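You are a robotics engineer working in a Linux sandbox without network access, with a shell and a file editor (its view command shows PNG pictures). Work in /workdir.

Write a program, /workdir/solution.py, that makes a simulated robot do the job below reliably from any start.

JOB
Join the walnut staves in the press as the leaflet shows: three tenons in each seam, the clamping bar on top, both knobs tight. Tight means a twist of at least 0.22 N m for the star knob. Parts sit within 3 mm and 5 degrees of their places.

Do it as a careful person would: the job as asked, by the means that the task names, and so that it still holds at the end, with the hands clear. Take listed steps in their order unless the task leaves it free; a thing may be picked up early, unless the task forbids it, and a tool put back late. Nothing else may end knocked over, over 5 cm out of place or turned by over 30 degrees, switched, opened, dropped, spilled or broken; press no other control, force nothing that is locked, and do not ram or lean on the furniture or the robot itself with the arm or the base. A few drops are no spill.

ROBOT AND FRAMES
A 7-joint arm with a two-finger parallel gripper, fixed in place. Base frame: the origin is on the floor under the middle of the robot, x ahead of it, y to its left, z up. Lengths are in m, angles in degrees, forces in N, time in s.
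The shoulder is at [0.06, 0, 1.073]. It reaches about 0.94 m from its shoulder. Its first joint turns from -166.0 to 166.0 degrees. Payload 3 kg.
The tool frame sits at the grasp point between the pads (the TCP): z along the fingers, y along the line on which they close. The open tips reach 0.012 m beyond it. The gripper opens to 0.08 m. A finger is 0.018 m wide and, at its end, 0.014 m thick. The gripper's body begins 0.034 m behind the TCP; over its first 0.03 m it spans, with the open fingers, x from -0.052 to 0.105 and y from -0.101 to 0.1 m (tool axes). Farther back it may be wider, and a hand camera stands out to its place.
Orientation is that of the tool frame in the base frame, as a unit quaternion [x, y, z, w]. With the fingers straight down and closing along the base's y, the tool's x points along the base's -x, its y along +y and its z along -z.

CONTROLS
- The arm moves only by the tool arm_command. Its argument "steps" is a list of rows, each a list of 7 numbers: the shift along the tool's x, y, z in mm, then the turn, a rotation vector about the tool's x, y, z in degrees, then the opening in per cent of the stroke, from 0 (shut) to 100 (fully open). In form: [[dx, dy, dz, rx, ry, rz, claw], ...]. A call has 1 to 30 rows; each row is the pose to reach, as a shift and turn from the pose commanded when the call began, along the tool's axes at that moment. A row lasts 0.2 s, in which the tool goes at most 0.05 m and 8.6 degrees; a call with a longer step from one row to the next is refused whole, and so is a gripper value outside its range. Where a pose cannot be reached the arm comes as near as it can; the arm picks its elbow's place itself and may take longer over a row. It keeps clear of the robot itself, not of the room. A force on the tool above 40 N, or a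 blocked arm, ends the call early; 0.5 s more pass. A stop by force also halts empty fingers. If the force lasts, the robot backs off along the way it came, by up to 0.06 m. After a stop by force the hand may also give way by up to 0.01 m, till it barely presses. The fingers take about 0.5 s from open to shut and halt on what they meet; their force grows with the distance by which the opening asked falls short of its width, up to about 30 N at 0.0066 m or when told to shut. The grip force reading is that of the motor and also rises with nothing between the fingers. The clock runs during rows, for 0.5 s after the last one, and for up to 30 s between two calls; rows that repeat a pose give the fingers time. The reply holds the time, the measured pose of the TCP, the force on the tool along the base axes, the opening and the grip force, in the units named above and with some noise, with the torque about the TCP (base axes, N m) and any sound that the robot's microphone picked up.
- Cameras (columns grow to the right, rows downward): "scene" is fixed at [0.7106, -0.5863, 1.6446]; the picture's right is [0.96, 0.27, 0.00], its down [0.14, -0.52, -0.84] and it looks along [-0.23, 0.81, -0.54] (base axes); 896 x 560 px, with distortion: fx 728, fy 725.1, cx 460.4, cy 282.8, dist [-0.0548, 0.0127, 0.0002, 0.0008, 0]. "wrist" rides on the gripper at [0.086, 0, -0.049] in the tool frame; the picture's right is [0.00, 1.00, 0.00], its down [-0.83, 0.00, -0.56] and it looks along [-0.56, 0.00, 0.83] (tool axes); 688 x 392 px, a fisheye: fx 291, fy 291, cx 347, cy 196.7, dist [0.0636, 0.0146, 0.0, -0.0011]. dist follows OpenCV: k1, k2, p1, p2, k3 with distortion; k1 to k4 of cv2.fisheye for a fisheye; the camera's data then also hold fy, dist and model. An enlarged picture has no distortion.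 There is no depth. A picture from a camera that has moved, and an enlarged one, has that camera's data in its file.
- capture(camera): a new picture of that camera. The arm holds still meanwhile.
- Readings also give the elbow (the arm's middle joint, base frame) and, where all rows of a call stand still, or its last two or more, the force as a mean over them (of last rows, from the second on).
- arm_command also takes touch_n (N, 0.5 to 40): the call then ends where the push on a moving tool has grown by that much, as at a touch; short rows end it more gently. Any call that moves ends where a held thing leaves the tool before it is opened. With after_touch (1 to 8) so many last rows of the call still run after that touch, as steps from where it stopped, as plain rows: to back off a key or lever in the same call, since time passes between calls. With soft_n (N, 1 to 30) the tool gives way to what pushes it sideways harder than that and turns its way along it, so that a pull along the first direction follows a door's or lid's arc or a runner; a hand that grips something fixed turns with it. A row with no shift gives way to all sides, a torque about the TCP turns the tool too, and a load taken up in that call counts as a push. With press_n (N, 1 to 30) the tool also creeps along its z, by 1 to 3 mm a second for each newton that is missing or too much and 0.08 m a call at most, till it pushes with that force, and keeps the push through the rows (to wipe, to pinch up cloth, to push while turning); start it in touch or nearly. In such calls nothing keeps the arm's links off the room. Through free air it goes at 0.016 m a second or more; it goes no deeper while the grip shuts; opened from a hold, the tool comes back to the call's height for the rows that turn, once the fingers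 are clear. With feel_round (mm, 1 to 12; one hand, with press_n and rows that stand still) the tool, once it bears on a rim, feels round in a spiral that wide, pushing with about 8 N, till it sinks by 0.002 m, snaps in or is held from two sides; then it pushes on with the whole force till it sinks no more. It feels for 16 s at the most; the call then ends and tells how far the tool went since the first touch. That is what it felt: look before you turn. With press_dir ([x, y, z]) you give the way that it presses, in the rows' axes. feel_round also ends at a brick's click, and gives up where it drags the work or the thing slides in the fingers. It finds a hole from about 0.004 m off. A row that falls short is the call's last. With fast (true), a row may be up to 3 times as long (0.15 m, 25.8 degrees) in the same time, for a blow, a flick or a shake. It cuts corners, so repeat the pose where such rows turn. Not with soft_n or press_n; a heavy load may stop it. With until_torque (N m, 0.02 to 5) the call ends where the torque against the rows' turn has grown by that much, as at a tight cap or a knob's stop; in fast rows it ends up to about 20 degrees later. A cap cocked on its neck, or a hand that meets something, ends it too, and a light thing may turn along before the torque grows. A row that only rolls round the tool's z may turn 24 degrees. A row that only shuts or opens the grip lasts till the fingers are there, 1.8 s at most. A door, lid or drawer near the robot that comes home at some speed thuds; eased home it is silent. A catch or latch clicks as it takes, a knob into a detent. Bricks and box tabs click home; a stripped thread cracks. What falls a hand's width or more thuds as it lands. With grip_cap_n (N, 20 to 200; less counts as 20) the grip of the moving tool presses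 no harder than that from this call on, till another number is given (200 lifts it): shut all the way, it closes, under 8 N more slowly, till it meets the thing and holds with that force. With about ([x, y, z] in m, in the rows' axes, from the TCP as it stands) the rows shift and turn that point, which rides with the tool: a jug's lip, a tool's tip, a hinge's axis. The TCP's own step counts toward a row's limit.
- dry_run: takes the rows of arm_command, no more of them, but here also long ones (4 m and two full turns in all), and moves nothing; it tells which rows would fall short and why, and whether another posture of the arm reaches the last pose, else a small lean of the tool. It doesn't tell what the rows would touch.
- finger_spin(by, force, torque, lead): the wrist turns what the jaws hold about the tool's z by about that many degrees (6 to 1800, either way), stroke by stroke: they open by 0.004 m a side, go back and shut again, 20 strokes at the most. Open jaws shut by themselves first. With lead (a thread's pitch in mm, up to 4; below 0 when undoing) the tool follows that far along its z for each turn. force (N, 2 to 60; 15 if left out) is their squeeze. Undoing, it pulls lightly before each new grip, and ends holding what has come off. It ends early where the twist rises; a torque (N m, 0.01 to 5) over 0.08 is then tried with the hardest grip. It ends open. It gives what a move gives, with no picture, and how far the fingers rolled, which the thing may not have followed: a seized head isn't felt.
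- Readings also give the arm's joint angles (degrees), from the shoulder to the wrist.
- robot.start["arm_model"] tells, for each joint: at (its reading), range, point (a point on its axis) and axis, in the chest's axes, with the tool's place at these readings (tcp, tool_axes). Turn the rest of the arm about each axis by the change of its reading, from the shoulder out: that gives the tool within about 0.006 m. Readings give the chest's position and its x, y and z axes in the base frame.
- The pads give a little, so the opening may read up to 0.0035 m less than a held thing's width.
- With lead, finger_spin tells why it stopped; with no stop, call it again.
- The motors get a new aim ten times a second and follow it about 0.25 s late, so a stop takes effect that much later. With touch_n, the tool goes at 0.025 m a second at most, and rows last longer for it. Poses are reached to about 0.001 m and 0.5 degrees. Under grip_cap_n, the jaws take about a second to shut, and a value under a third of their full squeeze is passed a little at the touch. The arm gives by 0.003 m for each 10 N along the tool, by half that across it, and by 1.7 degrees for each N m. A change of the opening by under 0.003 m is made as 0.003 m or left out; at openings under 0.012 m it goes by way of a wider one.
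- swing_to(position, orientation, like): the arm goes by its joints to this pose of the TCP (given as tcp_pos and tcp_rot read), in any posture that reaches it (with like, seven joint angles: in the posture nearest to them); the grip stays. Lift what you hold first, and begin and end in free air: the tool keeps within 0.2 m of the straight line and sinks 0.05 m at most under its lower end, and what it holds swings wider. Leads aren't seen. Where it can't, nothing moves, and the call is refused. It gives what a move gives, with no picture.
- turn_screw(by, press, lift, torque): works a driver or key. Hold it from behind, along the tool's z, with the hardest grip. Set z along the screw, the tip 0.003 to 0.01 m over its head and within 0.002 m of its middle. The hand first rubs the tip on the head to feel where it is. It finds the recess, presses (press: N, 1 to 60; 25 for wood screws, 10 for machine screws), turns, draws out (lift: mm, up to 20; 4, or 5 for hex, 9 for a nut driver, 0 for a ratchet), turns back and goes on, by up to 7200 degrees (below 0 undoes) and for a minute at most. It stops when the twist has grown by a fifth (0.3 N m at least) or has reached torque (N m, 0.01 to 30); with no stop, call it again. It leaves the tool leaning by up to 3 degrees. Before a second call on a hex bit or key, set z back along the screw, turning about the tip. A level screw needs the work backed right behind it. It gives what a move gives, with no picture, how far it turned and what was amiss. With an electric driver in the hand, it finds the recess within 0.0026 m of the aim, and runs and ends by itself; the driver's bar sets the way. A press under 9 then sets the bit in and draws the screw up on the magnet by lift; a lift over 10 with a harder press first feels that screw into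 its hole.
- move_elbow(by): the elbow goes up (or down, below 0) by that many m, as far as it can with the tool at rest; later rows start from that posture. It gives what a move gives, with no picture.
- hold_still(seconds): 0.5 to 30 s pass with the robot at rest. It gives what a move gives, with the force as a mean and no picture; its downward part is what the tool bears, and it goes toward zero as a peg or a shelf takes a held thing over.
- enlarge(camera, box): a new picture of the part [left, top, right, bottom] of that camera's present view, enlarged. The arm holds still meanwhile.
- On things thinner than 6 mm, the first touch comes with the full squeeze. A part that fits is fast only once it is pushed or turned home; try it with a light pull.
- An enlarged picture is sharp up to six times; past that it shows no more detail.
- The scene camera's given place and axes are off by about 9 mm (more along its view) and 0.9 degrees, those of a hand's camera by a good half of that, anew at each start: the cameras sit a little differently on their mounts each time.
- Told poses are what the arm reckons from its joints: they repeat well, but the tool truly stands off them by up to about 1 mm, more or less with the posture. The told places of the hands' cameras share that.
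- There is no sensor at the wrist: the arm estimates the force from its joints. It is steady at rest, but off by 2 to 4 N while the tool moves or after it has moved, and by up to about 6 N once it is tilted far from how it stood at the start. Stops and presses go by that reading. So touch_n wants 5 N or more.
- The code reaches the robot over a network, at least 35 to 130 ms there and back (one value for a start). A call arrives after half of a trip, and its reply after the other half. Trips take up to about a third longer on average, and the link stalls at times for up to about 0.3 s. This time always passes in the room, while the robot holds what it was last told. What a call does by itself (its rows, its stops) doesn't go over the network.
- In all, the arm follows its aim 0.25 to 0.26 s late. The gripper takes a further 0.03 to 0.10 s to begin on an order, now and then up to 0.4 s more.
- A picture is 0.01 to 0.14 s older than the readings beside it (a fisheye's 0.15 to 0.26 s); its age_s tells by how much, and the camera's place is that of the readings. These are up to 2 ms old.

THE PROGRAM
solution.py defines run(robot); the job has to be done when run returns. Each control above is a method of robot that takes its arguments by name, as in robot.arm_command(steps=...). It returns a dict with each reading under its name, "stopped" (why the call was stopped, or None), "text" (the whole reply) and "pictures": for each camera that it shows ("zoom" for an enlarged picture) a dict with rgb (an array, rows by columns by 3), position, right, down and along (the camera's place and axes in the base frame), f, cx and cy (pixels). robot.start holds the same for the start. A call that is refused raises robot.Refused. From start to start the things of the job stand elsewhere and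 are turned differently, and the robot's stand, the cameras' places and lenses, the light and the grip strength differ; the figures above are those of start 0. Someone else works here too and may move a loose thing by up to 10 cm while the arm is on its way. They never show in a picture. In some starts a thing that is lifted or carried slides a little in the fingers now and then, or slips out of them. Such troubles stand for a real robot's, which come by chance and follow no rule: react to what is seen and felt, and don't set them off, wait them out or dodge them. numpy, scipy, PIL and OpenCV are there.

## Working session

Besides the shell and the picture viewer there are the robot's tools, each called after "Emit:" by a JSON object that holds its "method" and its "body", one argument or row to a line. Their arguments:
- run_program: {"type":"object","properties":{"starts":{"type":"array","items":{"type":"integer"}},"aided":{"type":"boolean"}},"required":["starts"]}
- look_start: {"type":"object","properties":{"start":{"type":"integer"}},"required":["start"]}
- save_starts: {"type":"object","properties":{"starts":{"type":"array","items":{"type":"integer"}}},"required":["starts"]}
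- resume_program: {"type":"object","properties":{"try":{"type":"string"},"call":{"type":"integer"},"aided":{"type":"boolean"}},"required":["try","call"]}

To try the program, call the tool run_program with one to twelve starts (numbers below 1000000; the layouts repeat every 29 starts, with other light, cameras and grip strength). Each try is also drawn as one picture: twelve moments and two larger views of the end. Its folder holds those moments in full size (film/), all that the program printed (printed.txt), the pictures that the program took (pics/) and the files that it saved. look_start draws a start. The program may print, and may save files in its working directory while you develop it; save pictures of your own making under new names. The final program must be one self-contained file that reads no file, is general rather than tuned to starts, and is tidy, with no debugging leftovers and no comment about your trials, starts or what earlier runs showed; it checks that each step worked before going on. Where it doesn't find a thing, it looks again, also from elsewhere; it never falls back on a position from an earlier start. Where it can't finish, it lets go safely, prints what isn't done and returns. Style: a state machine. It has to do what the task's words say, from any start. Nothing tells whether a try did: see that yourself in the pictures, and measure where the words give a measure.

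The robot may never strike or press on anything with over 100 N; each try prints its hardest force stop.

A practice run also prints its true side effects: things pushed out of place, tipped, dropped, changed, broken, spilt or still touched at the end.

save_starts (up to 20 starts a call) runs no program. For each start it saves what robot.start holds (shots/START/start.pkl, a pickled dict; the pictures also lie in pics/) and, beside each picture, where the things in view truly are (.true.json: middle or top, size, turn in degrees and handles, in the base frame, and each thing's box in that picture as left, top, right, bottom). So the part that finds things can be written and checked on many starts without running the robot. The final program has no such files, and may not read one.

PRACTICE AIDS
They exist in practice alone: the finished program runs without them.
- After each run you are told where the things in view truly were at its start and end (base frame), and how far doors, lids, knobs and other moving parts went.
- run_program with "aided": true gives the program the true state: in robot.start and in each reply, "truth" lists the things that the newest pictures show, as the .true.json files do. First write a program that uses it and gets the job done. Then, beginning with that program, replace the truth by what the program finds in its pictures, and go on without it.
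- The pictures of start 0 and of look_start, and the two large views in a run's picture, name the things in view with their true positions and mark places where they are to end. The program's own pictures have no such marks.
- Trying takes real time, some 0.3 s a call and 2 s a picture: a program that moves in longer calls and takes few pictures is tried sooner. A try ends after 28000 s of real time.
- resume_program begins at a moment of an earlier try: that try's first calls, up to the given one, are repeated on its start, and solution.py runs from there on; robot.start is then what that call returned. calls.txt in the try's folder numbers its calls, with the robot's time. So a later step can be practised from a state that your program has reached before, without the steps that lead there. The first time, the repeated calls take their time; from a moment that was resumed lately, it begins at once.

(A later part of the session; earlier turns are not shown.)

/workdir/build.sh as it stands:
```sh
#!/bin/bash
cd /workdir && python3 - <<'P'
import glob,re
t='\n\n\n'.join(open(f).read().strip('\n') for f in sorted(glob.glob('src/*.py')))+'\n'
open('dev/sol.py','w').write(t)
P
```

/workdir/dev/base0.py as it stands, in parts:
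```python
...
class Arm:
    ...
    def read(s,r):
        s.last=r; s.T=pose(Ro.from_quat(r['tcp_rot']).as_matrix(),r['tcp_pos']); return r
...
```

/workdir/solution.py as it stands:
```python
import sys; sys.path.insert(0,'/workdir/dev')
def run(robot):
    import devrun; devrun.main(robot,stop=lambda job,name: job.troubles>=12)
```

Emit:
{"method": "run_program", "body": {
  "starts": [179,180,181,182,183,184,185,186,187,188,189,190]
}}

```text
start 179: the program ran to its end; ended at 1527 s after 669 calls; force stops 0; side effects: none; picture: runs/043_start179/film.png
truly, at the start (base frame, m): outer walnut stave middle [0.485, 0.262, 0.768], turned -2.0 degrees; small loose tenon middle [0.535, -0.277, 0.772], turned -103.0 degrees; small loose tenon middle [0.581, -0.288, 0.772], turned -103.0 degrees; small loose tenon middle [0.628, -0.299, 0.772], turned -103.0 degrees; inner walnut stave middle [0.541, 0.484, 0.768], turned -21.0 degrees; small loose tenon middle [0.525, -0.318, 0.772], turned -103.0 degrees; small loose tenon middle [0.572, -0.329, 0.772], turned -103.0 degrees; small loose tenon middle [0.618, -0.34, 0.772], turned -103.0 degrees; inner walnut stave middle [0.47, -0.215, 0.768], turned -2.0 degrees; small loose tenon middle [0.515, -0.359, 0.772], turned -103.0 degrees; small loose tenon middle [0.562, -0.37, 0.772], turned -103.0 degrees; small loose tenon middle [0.609, -0.381, 0.772], turned -103.0 degrees; outer walnut stave middle [0.525, 0.344, 0.768], turned 6.0 degrees; maple clamping bar middle [0.472, 0.028, 0.751], turned -88.0 degrees; star knob middle [0.371, 0.057, 0.751], turned -173.0 degrees; star knob middle [0.398, -0.141, 0.751], turned 24.0 degrees
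truly, at the end (base frame, m): outer walnut stave middle [0.562, 0.01, 0.786], turned -90.0 degrees; inner walnut stave middle [0.562, 0.01, 0.898], turned -90.0 degrees; inner walnut stave middle [0.562, 0.011, 0.842], turned 90.0 degrees; outer walnut stave middle [0.563, 0.01, 0.954], turned -90.0 degrees; maple clamping bar middle [0.563, 0.011, 0.993], turned -90.0 degrees; star knob middle [0.562, 0.184, 1.015], turned -150.0 degrees; star knob middle [0.562, -0.164, 1.015], turned 54.0 degrees
Trouble in state carry: the arm was stopped: stopped in row 11: the held thing left the tool; the commanded pose is now the measured one
The panel is joined and both knobs are tight.
real 1633s, of that in calls 1442s, 669 calls
sim time 1527.2

start 180: the program ran to its end; ended at 1354 s after 565 calls; force stops 0; side effects: none; picture: runs/043_start180/film.png
truly, at the start (base frame, m): outer walnut stave middle [0.062, 0.65, 0.768], turned 49.0 degrees; small loose tenon middle [0.375, 0.191, 0.772], turned -42.0 degrees; small loose tenon middle [0.407, 0.226, 0.772], turned -42.0 degrees; small loose tenon middle [0.439, 0.262, 0.772], turned -42.0 degrees; inner walnut stave middle [-0.075, 0.819, 0.768], turned -117.0 degrees; small loose tenon middle [0.406, 0.163, 0.772], turned -42.0 degrees; small loose tenon middle [0.438, 0.198, 0.772], turned -42.0 degrees; small loose tenon middle [0.47, 0.234, 0.772], turned -42.0 degrees; inner walnut stave middle [0.68, 0.189, 0.768], turned -140.0 degrees; small loose tenon middle [0.438, 0.135, 0.772], turned -42.0 degrees; small loose tenon middle [0.47, 0.17, 0.772], turned -42.0 degrees; small loose tenon middle [0.502, 0.206, 0.772], turned -42.0 degrees; outer walnut stave middle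 [0.005, 0.719, 0.768], turned 46.0 degrees; maple clamping bar middle [0.197, 0.456, 0.751], turned -45.0 degrees; star knob middle [0.22, 0.346, 0.751], turned -57.0 degrees; star knob middle [0.144, 0.396, 0.751], turned -124.0 degrees
truly, at the end (base frame, m): outer walnut stave middle [0.285, 0.511, 0.786], turned -45.0 degrees; inner walnut stave middle [0.285, 0.511, 0.898], turned 135.0 degrees; inner walnut stave middle [0.285, 0.511, 0.842], turned -45.0 degrees; outer walnut stave middle [0.285, 0.511, 0.954], turned -45.0 degrees; maple clamping bar middle [0.284, 0.511, 0.993], turned 135.0 degrees; star knob middle [0.407, 0.387, 1.015], turned -36.0 degrees
Trouble in state carry: the arm was stopped: stopped in row 17: the held thing left the tool; the commanded pose is now the measured one
The panel is joined and both knobs are tight.
real 1523s, of that in calls 1339s, 565 calls
sim time 1353.8

start 181: the program ran to its end; ended at 1339 s after 554 calls; force stops 0; side effects: none; picture: runs/043_start181/film.png
truly, at the start (base frame, m): outer walnut stave middle [0.18, 0.58, 0.768], turned 40.0 degrees; small loose tenon middle [0.587, 0.106, 0.772], turned -39.0 degrees; small loose tenon middle [0.618, 0.144, 0.772], turned -39.0 degrees; small loose tenon middle [0.648, 0.181, 0.772], turned -39.0 degrees; inner walnut stave middle [0.068, 0.751, 0.768], turned 76.0 degrees; small loose tenon middle [0.62, 0.08, 0.772], turned -39.0 degrees; small loose tenon middle [0.65, 0.117, 0.772], turned -39.0 degrees; small loose tenon middle [0.68, 0.154, 0.772], turned -39.0 degrees; inner walnut stave middle [0.554, 0.213, 0.768], turned 36.0 degrees; small loose tenon middle [0.653, 0.053, 0.772], turned -39.0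 degrees; small loose tenon middle [0.683, 0.091, 0.772], turned -39.0 degrees; small loose tenon middle [0.713, 0.128, 0.772], turned -39.0 degrees; outer walnut stave middle [0.129, 0.62, 0.768], turned 47.0 degrees; maple clamping bar middle [0.306, 0.346, 0.751], turned -48.0 degrees; star knob middle [0.388, 0.605, 0.751], turned -10.0 degrees; star knob middle [0.521, 0.501, 0.751], turned -104.0 degrees
truly, at the end (base frame, m): outer walnut stave middle [0.425, 0.44, 0.786], turned -45.0 degrees; inner walnut stave middle [0.426, 0.44, 0.842], turned -45.0 degrees; inner walnut stave middle [0.426, 0.44, 0.898], turned -45.0 degrees; outer walnut stave middle [0.426, 0.44, 0.954], turned -45.0 degrees; maple clamping bar middle [0.425, 0.44, 0.993], turned -45.0 degrees; star knob middle [0.549, 0.317, 1.015], turned -1.0 degrees; star knob middle [0.303, 0.563, 1.015], turned 92.0 degrees
The panel is joined and both knobs are tight.
real 1481s, of that in calls 1263s, 554 calls
sim time 1339.0

start 182: the program ran to its end; ended at 1348 s after 560 calls; force stops 0; side effects: none; picture: runs/043_start182/film.png
truly, at the start (base frame, m): outer walnut stave middle [0.242, 0.626, 0.768], turned 44.0 degrees; small loose tenon middle [0.614, 0.171, 0.772], turned -49.0 degrees; small loose tenon middle [0.65, 0.203, 0.772], turned -49.0 degrees; small loose tenon middle [0.687, 0.234, 0.772], turned -49.0 degrees; inner walnut stave middle [0.051, 0.785, 0.768], turned -153.0 degrees; small loose tenon middle [0.642, 0.139, 0.772], turned -49.0 degrees; small loose tenon middle [0.678, 0.171, 0.772], turned -49.0 degrees; small loose tenon middle [0.714, 0.202, 0.772], turned -49.0 degrees; inner walnut stave middle [0.585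, 0.25, 0.768], turned 39.0 degrees; small loose tenon middle [0.669, 0.108, 0.772], turned -49.0 degrees; small loose tenon middle [0.705, 0.139, 0.772], turned -49.0 degrees; small loose tenon middle [0.742, 0.171, 0.772], turned -49.0 degrees; outer walnut stave middle [0.204, 0.706, 0.768], turned 59.0 degrees; maple clamping bar middle [0.361, 0.412, 0.751], turned -44.0 degrees; star knob middle [0.344, 0.308, 0.751], turned -163.0 degrees; star knob middle [0.609, 0.601, 0.751], turned 105.0 degrees
truly, at the end (base frame, m): outer walnut stave middle [0.462, 0.475, 0.786], turned -45.0 degrees; inner walnut stave middle [0.462, 0.475, 0.898], turned 135.0 degrees; inner walnut stave middle [0.462, 0.475, 0.842], turned -45.0 degrees; outer walnut stave middle [0.462, 0.475, 0.954], turned -45.0 degrees; maple clamping bar middle [0.46, 0.475, 0.993], turned -45.0 degrees; star knob middle [0.584, 0.352, 1.015], turned -180.0 degrees; star knob middle [0.338, 0.598, 1.015], turned 90.0 degrees
The panel is joined and both knobs are tight.
real 1466s, of that in calls 1264s, 560 calls
sim time 1348.2

start 183: the program ran to its end; ended at 1235 s after 506 calls; force stops 0; side effects: none; picture: runs/043_start183/film.png
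truly, at the start (base frame, m): outer walnut stave middle [0.769, -0.407, 0.768], turned -136.0 degrees; small loose tenon middle [0.239, -0.52, 0.772], turned -132.0 degrees; small loose tenon middle [0.275, -0.552, 0.772], turned -132.0 degrees; small loose tenon middle [0.311, -0.584, 0.772], turned -132.0 degrees; inner walnut stave middle [0.953, -0.02, 0.768], turned 156.0 degrees; small loose tenon middle [0.211, -0.552, 0.772], turned -132.0 degrees; small loose tenon middle [0.247, -0.584, 0.772], turned -132.0 degrees; small loose tenon middle [0.283, -0.616, 0.772], turned -132.0 degrees; inner walnut stave middle [0.407, -0.554, 0.768], turned -30.0 degrees; small loose tenon middle [0.183, -0.583, 0.772], turned -132.0 degrees; small loose tenon middle [0.219, -0.615, 0.772], turned -132.0 degrees; small loose tenon middle [0.255, -0.647, 0.772], turned -132.0 degrees; outer walnut stave middle [0.808, -0.12, 0.768], turned -52.0 degrees; maple clamping bar middle [0.557, -0.288, 0.751], turned -133.0 degrees; star knob middle [0.654, -0.084, 0.751], turned 90.0 degrees; star knob middle [0.516, -0.236, 0.751], turned 52.0 degrees
truly, at the end (base frame, m): outer walnut stave middle [0.617, -0.39, 0.786], turned -135.0 degrees; inner walnut stave middle [0.617, -0.391, 0.898], turned 45.0 degrees; inner walnut stave middle [0.618, -0.39, 0.842], turned 45.0 degrees; outer walnut stave middle [0.618, -0.391, 0.954], turned -135.0 degrees; maple clamping bar middle [0.616, -0.391, 0.993], turned -135.0 degrees; star knob middle [0.74, -0.267, 1.015], turned 122.0 degrees; star knob middle [0.494, -0.513, 1.015], turned 51.0 degrees
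The panel is joined and both knobs are tight.
real 1324s, of that in calls 1163s, 506 calls
sim time 1234.5

start 184: the program ran to its end; ended at 1379 s after 566 calls; force stops 0; side effects: none; picture: runs/043_start184/film.png
truly, at the start (base frame, m): outer walnut stave middle [0.644, 0.333, 0.768], turned -1.0 degrees; small loose tenon middle [0.673, -0.283, 0.772], turned -104.0 degrees; small loose tenon middle [0.72, -0.295, 0.772], turned -104.0 degrees; small loose tenon middle [0.767, -0.306, 0.772], turned -104.0 degrees; inner walnut stave middle [0.637, 0.532, 0.768], turned -160.0 degrees; small loose tenon middle [0.663, -0.324, 0.772], turned -104.0 degrees; small loose tenon middle [0.71, -0.336, 0.772], turned -104.0 degrees; small loose tenon middle [0.757, -0.347, 0.772], turned -104.0 degrees; inner walnut stave middle [0.642, -0.206, 0.768], turned -2.0 degrees; small loose tenon middle [0.653, -0.365, 0.772], turned -104.0 degrees; small loose tenon middle [0.7, -0.376, 0.772], turned -104.0 degrees; small loose tenon middle [0.747, -0.388, 0.772], turned -104.0 degrees; outer walnut stave middle [0.616, 0.421, 0.768], turned 5.0 degrees; maple clamping bar middle [0.556, 0.077, 0.751], turned -92.0 degrees; star knob middle [0.47, 0.16, 0.751], turned -40.0 degrees; star knob middle [0.544, -0.353, 0.751], turned -142.0 degrees
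truly, at the end (base frame, m): outer walnut stave middle [0.662, 0.06, 0.786], turned -90.0 degrees; inner walnut stave middle [0.663, 0.06, 0.842], turned 90.0 degrees; inner walnut stave middle [0.663, 0.06, 0.898], turned -90.0 degrees; outer walnut stave middle [0.663, 0.059, 0.954], turned -90.0 degrees; maple clamping bar middle [0.662, 0.06, 0.993], turned -90.0 degrees; star knob middle [0.662, -0.114, 1.015], turned -55.0 degrees; star knob middle [0.662, 0.234, 1.015], turned -124.0 degrees
The panel is joined and both knobs are tight.
real 1490s, of that in calls 1327s, 566 calls
sim time 1378.8

start 185: the program ran to its end; ended at 1390 s after 577 calls; force stops 0; side effects: none; picture: runs/043_start185/film.png
truly, at the start (base frame, m): outer walnut stave middle [0.199, 0.707, 0.768], turned 49.0 degrees; small loose tenon middle [0.633, 0.353, 0.772], turned -47.0 degrees; small loose tenon middle [0.668, 0.385, 0.772], turned -47.0 degrees; small loose tenon middle [0.703, 0.418, 0.772], turned -47.0 degrees; inner walnut stave middle [0.069, 0.842, 0.768], turned 24.0 degrees; small loose tenon middle [0.661, 0.322, 0.772], turned -47.0 degrees; small loose tenon middle [0.696, 0.354, 0.772], turned -47.0 degrees; small loose tenon middle [0.732, 0.387, 0.772], turned -47.0 degrees; inner walnut stave middle [0.577, 0.398, 0.768], turned 48.0 degrees; small loose tenon middle [0.689, 0.291, 0.772], turned -47.0 degrees; small loose tenon middle [0.725, 0.324, 0.772], turned -47.0 degrees; small loose tenon middle [0.76, 0.356, 0.772], turned -47.0 degrees; outer walnut stave middle [0.14, 0.756, 0.768], turned 42.0 degrees; maple clamping bar middle [0.354, 0.51, 0.751], turned -44.0 degrees; star knob middle [0.455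, 0.73, 0.751], turned -178.0 degrees; star knob middle [0.36, 0.368, 0.751], turned -36.0 degrees
truly, at the end (base frame, m): outer walnut stave middle [0.426, 0.581, 0.786], turned -45.0 degrees; inner walnut stave middle [0.426, 0.582, 0.898], turned -45.0 degrees; inner walnut stave middle [0.426, 0.582, 0.842], turned -45.0 degrees; outer walnut stave middle [0.426, 0.582, 0.954], turned -45.0 degrees; maple clamping bar middle [0.426, 0.583, 0.993], turned 135.0 degrees; star knob middle [0.549, 0.458, 1.015], turned -172.0 degrees; star knob middle [0.303, 0.704, 1.015], turned 45.0 degrees
The panel is joined and both knobs are tight.
real 1463s, of that in calls 1281s, 577 calls
sim time 1389.8

start 186: the program ran to its end; ended at 1975 s after 912 calls; force stops 0; side effects: none; picture: runs/043_start186/film.png
truly, at the start (base frame, m): outer walnut stave middle [0.543, 0.495, 0.768], turned 1.0 degrees; small loose tenon middle [0.507, -0.117, 0.772], turned -83.0 degrees; small loose tenon middle [0.554, -0.112, 0.772], turned -83.0 degrees; small loose tenon middle [0.602, -0.106, 0.772], turned -83.0 degrees; inner walnut stave middle [0.539, 0.628, 0.768], turned 1.0 degrees; small loose tenon middle [0.512, -0.159, 0.772], turned -83.0 degrees; small loose tenon middle [0.559, -0.153, 0.772], turned -83.0 degrees; small loose tenon middle [0.607, -0.148, 0.772], turned -83.0 degrees; inner walnut stave middle [0.437, 0.025, 0.768], turned -93.0 degrees; small loose tenon middle [0.516, -0.201, 0.772], turned -83.0 degrees; small loose tenon middle [0.564, -0.195, 0.772], turned -83.0 degrees; small loose tenon middle [0.612, -0.19, 0.772], turned -83.0 degrees; outer walnut stave middle [0.54, 0.572, 0.768], turned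 -5.0 degrees; maple clamping bar middle [0.51, 0.184, 0.751], turned 90.0 degrees; star knob middle [0.705, 0.375, 0.751], turned -152.0 degrees; star knob middle [0.435, 0.241, 0.751], turned -50.0 degrees
truly, at the end (base frame, m): outer walnut stave middle [0.612, 0.209, 0.786], turned -90.0 degrees; inner walnut stave middle [0.612, 0.208, 0.842], turned -90.0 degrees; inner walnut stave middle [0.612, 0.208, 0.898], turned 91.0 degrees; outer walnut stave middle [0.612, 0.209, 0.954], turned 91.0 degrees; maple clamping bar middle [0.612, 0.21, 0.993], turned -90.0 degrees; star knob middle [0.612, 0.384, 1.015], turned 80.0 degrees; star knob middle [0.612, 0.036, 1.015], turned -20.0 degrees
Trouble in state lift: the arm was stopped: stopped in row 6: the held thing left the tool; the commanded pose is now the measured one
Trouble in state lift: the arm was stopped: stopped in row 6: the held thing left the tool; the commanded pose is now the measured one
Trouble in state carry: the arm was stopped: stopped in row 9: the held thing left the tool; the commanded pose is now the measured one
Trouble in state carry: the arm was stopped: stopped in row 6: the held thing left the tool; the commanded pose is now the measured one
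The panel is joined and both knobs are tight.
real 2094s, of that in calls 1867s, 912 calls
sim time 1974.5

start 187: the program ran to its end; ended at 1256 s after 499 calls; force stops 0; side effects: none; picture: runs/043_start187/film.png
truly, at the start (base frame, m): outer walnut stave middle [0.501, 0.46, 0.768], turned -1.0 degrees; small loose tenon middle [0.384, -0.115, 0.772], turned -82.0 degrees; small loose tenon middle [0.431, -0.108, 0.772], turned -82.0 degrees; small loose tenon middle [0.479, -0.101, 0.772], turned -82.0 degrees; inner walnut stave middle [0.513, 0.681, 0.768], turned 13.0 degrees; small loose tenon middle [0.39, -0.156, 0.772], turned -82.0 degrees; small loose tenon middle [0.437, -0.149, 0.772], turned -82.0 degrees; small loose tenon middle [0.485, -0.142, 0.772], turned -82.0 degrees; inner walnut stave middle [0.514, -0.038, 0.768], turned 3.0 degrees; small loose tenon middle [0.396, -0.198, 0.772], turned -82.0 degrees; small loose tenon middle [0.443, -0.191, 0.772], turned -82.0 degrees; small loose tenon middle [0.491, -0.184, 0.772], turned -82.0 degrees; outer walnut stave middle [0.506, 0.57, 0.768], turned -1.0 degrees; maple clamping bar middle [0.444, 0.195, 0.751], turned -94.0 degrees; star knob middle [0.36, 0.176, 0.751], turned -156.0 degrees; star knob middle [0.369, 0.365, 0.751], turned -16.0 degrees
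truly, at the end (base frame, m): outer walnut stave middle [0.562, 0.21, 0.786], turned -90.0 degrees; inner walnut stave middle [0.563, 0.211, 0.898], turned -90.0 degrees; inner walnut stave middle [0.562, 0.21, 0.842], turned -90.0 degrees; outer walnut stave middle [0.563, 0.211, 0.954], turned -90.0 degrees; maple clamping bar middle [0.562, 0.211, 0.993], turned -90.0 degrees; star knob middle [0.562, 0.036, 1.015], turned -150.0 degrees; star knob middle [0.562, 0.384, 1.015], turned 50.0 degrees
The panel is joined and both knobs are tight.
real 1343s, of that in calls 1170s, 499 calls
sim time 1255.5

start 188: the program ran to its end; ended at 1516 s after 601 calls; force stops 0; side effects: none; picture: runs/043_start188/film.png
truly, at the start (base frame, m): outer walnut stave middle [0.153, 0.601, 0.768], turned -147.0 degrees; small loose tenon middle [0.54, 0.165, 0.772], turned -82.0 degrees; small loose tenon middle [0.588, 0.172, 0.772], turned -82.0 degrees; small loose tenon middle [0.635, 0.178, 0.772], turned -82.0 degrees; inner walnut stave middle [-0.004, 0.788, 0.768], turned -157.0 degrees; small loose tenon middle [0.546, 0.124, 0.772], turned -82.0 degrees; small loose tenon middle [0.593, 0.13, 0.772], turned -82.0 degrees; small loose tenon middle [0.641, 0.136, 0.772], turned -82.0 degrees; inner walnut stave middle [0.502, 0.219, 0.768], turned 47.0 degrees; small loose tenon middle [0.551, 0.082, 0.772], turned -82.0 degrees; small loose tenon middle [0.599, 0.088, 0.772], turned -82.0 degrees; small loose tenon middle [0.646, 0.095, 0.772], turned -82.0 degrees; outer walnut stave middle [0.083, 0.634, 0.768], turned 45.0 degrees; maple clamping bar middle [0.3, 0.362, 0.751], turned -48.0 degrees; star knob middle [-0.033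, 0.597, 0.751], turned -152.0 degrees; star knob middle [0.482, 0.531, 0.751], turned -139.0 degrees
truly, at the end (base frame, m): outer walnut stave middle [0.356, 0.44, 0.786], turned 135.0 degrees; inner walnut stave middle [0.356, 0.44, 0.898], turned 135.0 degrees; inner walnut stave middle [0.355, 0.44, 0.842], turned 135.0 degrees; outer walnut stave middle [0.355, 0.44, 0.954], turned -45.0 degrees; maple clamping bar middle [0.355, 0.441, 0.993], turned 135.0 degrees; star knob middle [0.478, 0.317, 1.015], turned 155.0 degrees; star knob middle [0.232, 0.563, 1.015], turned -75.0 degrees
The panel is joined and both knobs are tight.
real 1735s, of that in calls 1511s, 601 calls
sim time 1516.0

start 189: the program ran to its end; ended at 1389 s after 557 calls; force stops 0; side effects: none; picture: runs/043_start189/film.png
truly, at the start (base frame, m): outer walnut stave middle [0.084, 0.599, 0.768], turned 58.0 degrees; small loose tenon middle [0.469, 0.219, 0.772], turned -79.0 degrees; small loose tenon middle [0.516, 0.228, 0.772], turned -79.0 degrees; small loose tenon middle [0.563, 0.237, 0.772], turned -79.0 degrees; inner walnut stave middle [-0.044, 0.769, 0.768], turned 7.0 degrees; small loose tenon middle [0.477, 0.178, 0.772], turned -79.0 degrees; small loose tenon middle [0.524, 0.187, 0.772], turned -79.0 degrees; small loose tenon middle [0.571, 0.196, 0.772], turned -79.0 degrees; inner walnut stave middle [0.404, 0.096, 0.768], turned -51.0 degrees; small loose tenon middle [0.484, 0.137, 0.772], turned -79.0 degrees; small loose tenon middle [0.532, 0.146, 0.772], turned -79.0 degrees; small loose tenon middle [0.579, 0.155, 0.772], turned -79.0 degrees; outer walnut stave middle [0.056, 0.682, 0.768], turned 46.0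 degrees; maple clamping bar middle [0.246, 0.372, 0.751], turned 131.0 degrees; star knob middle [0.409, 0.625, 0.751], turned -125.0 degrees; star knob middle [0.48, 0.476, 0.751], turned 120.0 degrees
truly, at the end (base frame, m): outer walnut stave middle [0.319, 0.476, 0.786], turned -45.0 degrees; inner walnut stave middle [0.32, 0.475, 0.898], turned -45.0 degrees; inner walnut stave middle [0.321, 0.475, 0.842], turned -45.0 degrees; outer walnut stave middle [0.32, 0.475, 0.954], turned -45.0 degrees; maple clamping bar middle [0.32, 0.476, 0.993], turned 135.0 degrees; star knob middle [0.443, 0.352, 1.015], turned -105.0 degrees; star knob middle [0.197, 0.598, 1.015], turned -144.0 degrees
The panel is joined and both knobs are tight.
real 1570s, of that in calls 1327s, 557 calls
sim time 1388.6

start 190: the program ran to its end; ended at 1524 s after 648 calls; force stops 0; side effects: none; picture: runs/043_start190/film.png
truly, at the start (base frame, m): outer walnut stave middle [0.113, 0.652, 0.768], turned 50.0 degrees; small loose tenon middle [0.591, 0.296, 0.772], turned -41.0 degrees; small loose tenon middle [0.623, 0.332, 0.772], turned -41.0 degrees; small loose tenon middle [0.655, 0.368, 0.772], turned -41.0 degrees; inner walnut stave middle [0.007, 0.801, 0.768], turned 24.0 degrees; small loose tenon middle [0.623, 0.268, 0.772], turned -41.0 degrees; small loose tenon middle [0.654, 0.304, 0.772], turned -41.0 degrees; small loose tenon middle [0.686, 0.34, 0.772], turned -41.0 degrees; inner walnut stave middle [0.54, 0.099, 0.768], turned 152.0 degrees; small loose tenon middle [0.654, 0.24, 0.772], turned -41.0 degrees; small loose tenon middle [0.686, 0.277, 0.772], turned -41.0 degrees; small loose tenon middle [0.718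, 0.313, 0.772], turned -41.0 degrees; outer walnut stave middle [0.083, 0.705, 0.768], turned 46.0 degrees; maple clamping bar middle [0.268, 0.448, 0.751], turned -45.0 degrees; star knob middle [0.212, 0.379, 0.751], turned 20.0 degrees; star knob middle [0.424, 0.263, 0.751], turned 90.0 degrees
truly, at the end (base frame, m): outer walnut stave middle [0.355, 0.511, 0.786], turned -45.0 degrees; inner walnut stave middle [0.355, 0.512, 0.898], turned -45.0 degrees; inner walnut stave middle [0.355, 0.512, 0.842], turned 135.0 degrees; outer walnut stave middle [0.356, 0.512, 0.954], turned -45.0 degrees; maple clamping bar middle [0.355, 0.512, 0.993], turned -45.0 degrees; star knob middle [0.232, 0.634, 1.015], turned 105.0 degrees; star knob middle [0.478, 0.388, 1.015], turned 61.0 degrees
Trouble in state carry: the arm was stopped: stopped in row 16: the held thing left the tool; the commanded pose is now the measured one
Trouble in state lift: the arm was stopped: stopped in row 5: the held thing left the tool; the commanded pose is now the measured one
The panel is joined and both knobs are tight.
real 1650s, of that in calls 1472s, 648 calls
sim time 1524.0
```

```bash
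cd /workdir && ./build.sh && cp dev/sol.py solution.py && wc solution.py && python3 -c "import ast,sys; ast.parse(open('solution.py').read()); print('ok')" && sed -n 1,200p solution.py
```

```text
  2794  17014 142358 solution.py
ok
"""Joins four walnut staves in the press, with three tenons in each seam, the bar and two knobs.

Every part is found by fitting its edges to enlarged pictures of the wrist camera, whose mount is
calibrated on the press. A state machine fetches, carries, seats and checks one part after the other.
Lengths are in metres and angles in degrees; a pose is a 4 x 4 matrix.
"""
import collections
import functools
import itertools
import math

import cv2
import numpy as np
from scipy.optimize import least_squares
from scipy.spatial.transform import Rotation

MM = 0.001


# ---------------------------------------------------------------- poses

UP = np.array([0.0, 0.0, 1.0])


def unit(v):
    v = np.asarray(v, float)
    return v / np.maximum(np.linalg.norm(v, axis=-1, keepdims=True), 1e-12)


def wrap(degrees, period=360.0):
    return (degrees + period / 2) % period - period / 2


def both_ways(*values):
    return [0, *(side * value for value in values for side in (1, -1))]


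def shift(x=0.0, y=0.0, z=0.0):
    pose = np.eye(4)
    pose[:3, 3] = x, y, z
    return pose


def turn(x=0.0, y=0.0, z=0.0):
    """The pose turned by a rotation vector in degrees."""
    pose = np.eye(4)
    pose[:3, :3] = Rotation.from_rotvec([x, y, z], degrees=True).as_matrix()
    return pose


def inverse(pose):
    back = np.eye(4)
    back[:3, :3] = pose[:3, :3].T
    back[:3, 3] = -pose[:3, :3].T @ pose[:3, 3]
    return back


def apply(pose, points):
    return np.asarray(points, float) @ pose[:3, :3].T + pose[:3, 3]


def twist_of(pose):
    """Shift (m) and rotation vector (degrees) of a pose, as six numbers."""
    return np.r_[pose[:3, 3], Rotation.from_matrix(pose[:3, :3]).as_rotvec(degrees=True)]


def from_twist(twist):
    return shift(*twist[:3]) @ turn(*twist[3:])


def in_own_axes(spread, pose):
    """The spread of a twist, given along some axes, along those of a pose in their frame."""
    return np.sqrt(np.reshape(spread, (2, 3)) ** 2 @ pose[:3, :3] ** 2).ravel()


def yaw_of(pose):
    return math.degrees(math.atan2(pose[1, 0], pose[0, 0]))


def heading_of(tool):
    """The yaw of a tool that points downward, told by the line of its fingers, so that it holds at any pitch."""
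    return math.degrees(math.atan2(tool[0, 1], -tool[1, 1]))


def lean_of(pose):
    """The angle between a pose's z axis and straight up."""
    return math.degrees(math.acos(np.clip(pose[2, 2], -1, 1)))


def upright(x, y, z, yaw):
    return shift(x, y, z) @ turn(z=yaw)


def raised(pose, height):
    return shift(z=height) @ pose


def at_height(pose, z):
    return raised(pose, z - pose[2, 3])


FINGERS_DOWN = turn(x=180)


# ---------------------------------------------------------------- the parts' shapes


class Shape:
    """Edge samples of a part, in its own frame, and boxes that stand for its bulk."""

    def __init__(self):
        self.point, self.tangent, self.face_a, self.face_b = (np.zeros((0, 3)) for _ in range(4))
        self.round, self.weight, self.tag = np.zeros(0), np.zeros(0), np.zeros(0, "U12")
        self.solids = np.zeros((0, 2, 3))

    @property
    def radius(self):
        return float(np.linalg.norm(self.point, axis=1).max())

    def bulk(self):
        """Boxes that enclose the part."""
        return np.array([[self.point.min(axis=0), self.point.max(axis=0)]])

    def add(self, point, tangent, face_a, face_b, weight=1.0, tag="", round_by=0.0):
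        fields = dict(point=point, tangent=tangent, face_a=face_a, face_b=face_b, weight=weight, tag=tag,
                      round=round_by)
        for name, value in fields.items():
            old = getattr(self, name)
            setattr(self, name, np.concatenate([old, np.broadcast_to(value, (len(point), *old.shape[1:]))]))

    def line(self, start, end, face_a, face_b, spacing, **how):
        """An edge between two faces, given by their normals."""
        start, end = np.array(start, float), np.array(end, float)
        count = max(2, int(np.linalg.norm(end - start) / spacing + 0.37))
        share = (np.arange(count) + 1.0) / (count + 1)
        self.add(start + share[:, None] * (end - start), unit(end - start), face_a, face_b, **how)

    def loop(self, outline, z, face, wall=None, **how):
        """A closed curve of (x, y) points at a height, between a face (None: an upright one) and a chamfer.

        wall is 1 for a chamfer that faces up, -1 for one that faces down, and None at a hole's rim.
        """
        points = np.column_stack([outline, np.full(len(outline), z)])
        tangent = unit(np.roll(points, -1, axis=0) - np.roll(points, 1, axis=0))
        outward = np.cross(tangent, UP)
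        chamfer = face if wall is None else unit(outward + wall * UP)
        self.add(points, tangent, outward if face is None else face, chamfer, **how)

    def column(self, x, y, low, high, radius, spacing, outward=(0, 0, 0), **how):
        """The two outlines of an upright cylinder, or of the half of it that faces outward."""
        for side in (1, -1):
            self.line((x, y, low), (x, y, high), outward, outward, spacing, round_by=side * radius, **how)

    def solid(self, low, high, inset=0.3 * MM):
        box = np.array([np.minimum(low, high) + inset, np.maximum(low, high) - inset])
        self.solids = np.concatenate([self.solids, box[None]])

    def box(self, low, high, spacing, foot=1.0, bevel=0.0, **how):
        """A box's twelve edges; foot weighs the four lowest ones."""
        corners, axes = np.array([low, high], float), np.eye(3)
        weight = how.pop("weight", 1.0)
        for b, c in ((1, 2), (2, 0), (0, 1)):
            for i, j in itertools.product((0, 1), repeat=2):
                ends = corners.copy()
                ends[:, b], ends[:, c] = corners[i, b], corners[j, c]
                face_a, face_b = axes[b] * (2 * i - 1), axes[c] * (2 * j - 1)
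                lowest = face_a[2] + face_b[2] < 0
                if foot or not lowest:
                    self.line(*(ends - bevel * (face_a + face_b)), face_a, face_b, spacing,
                              weight=weight * (foot if lowest else 1), **how)
        self.solid(low, high, 0.3 * MM + bevel)

    def beam(self, length, width, height, **how):
        """A long box below the origin. Only its ends tell where it lies along its length, so they count for more."""
        self.box((-length / 2, -width / 2, -height), (length / 2, width / 2, 0), 4 * MM, foot=0.5, **how)
        ends = np.abs(self.tangent[:, 0]) < 0.5
        self.tag[ends] = "end"
        self.weight[ends] *= 3

    def facing(self, eye):
        """The samples that face an eye, and where they are."""
        sight = unit(eye - self.point)
        sideways = unit(np.cross(self.tangent, sight)) * np.sign(self.round)[:, None]
        sharp = np.maximum(np.sum(self.face_a * sight, axis=1), np.sum(self.face_b * sight, axis=1)) > 0.08
        index = np.flatnonzero(np.where(self.round == 0, sharp, np.sum(sideways * self.face_a, axis=1) >= 0))
        return index, (self.point + sideways * np.abs(self.round)[:, None])[index]


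def circle(radius, count, x=0.0, y=0.0):
    angle = np.arange(count) * 2 * np.pi / count
    return np.column_stack([x + radius * np.cos(angle), y + radius * np.sin(angle)])


def stadium(length, width, count, x=0.0, y=0.0):
    """An oblong with round ends, along x; count points to each end and side."""
    half, radius = (length - width) / 2, width / 2
    angle = (np.arange(count) + 0.5) * np.pi / count - np.pi / 2
    end = np.column_stack([half + radius * np.cos(angle), radius * np.sin(angle)])
    side = np.column_stack([half - 2 * half * (np.arange(count) + 0.5) / count, np.full(count, radius)])
```

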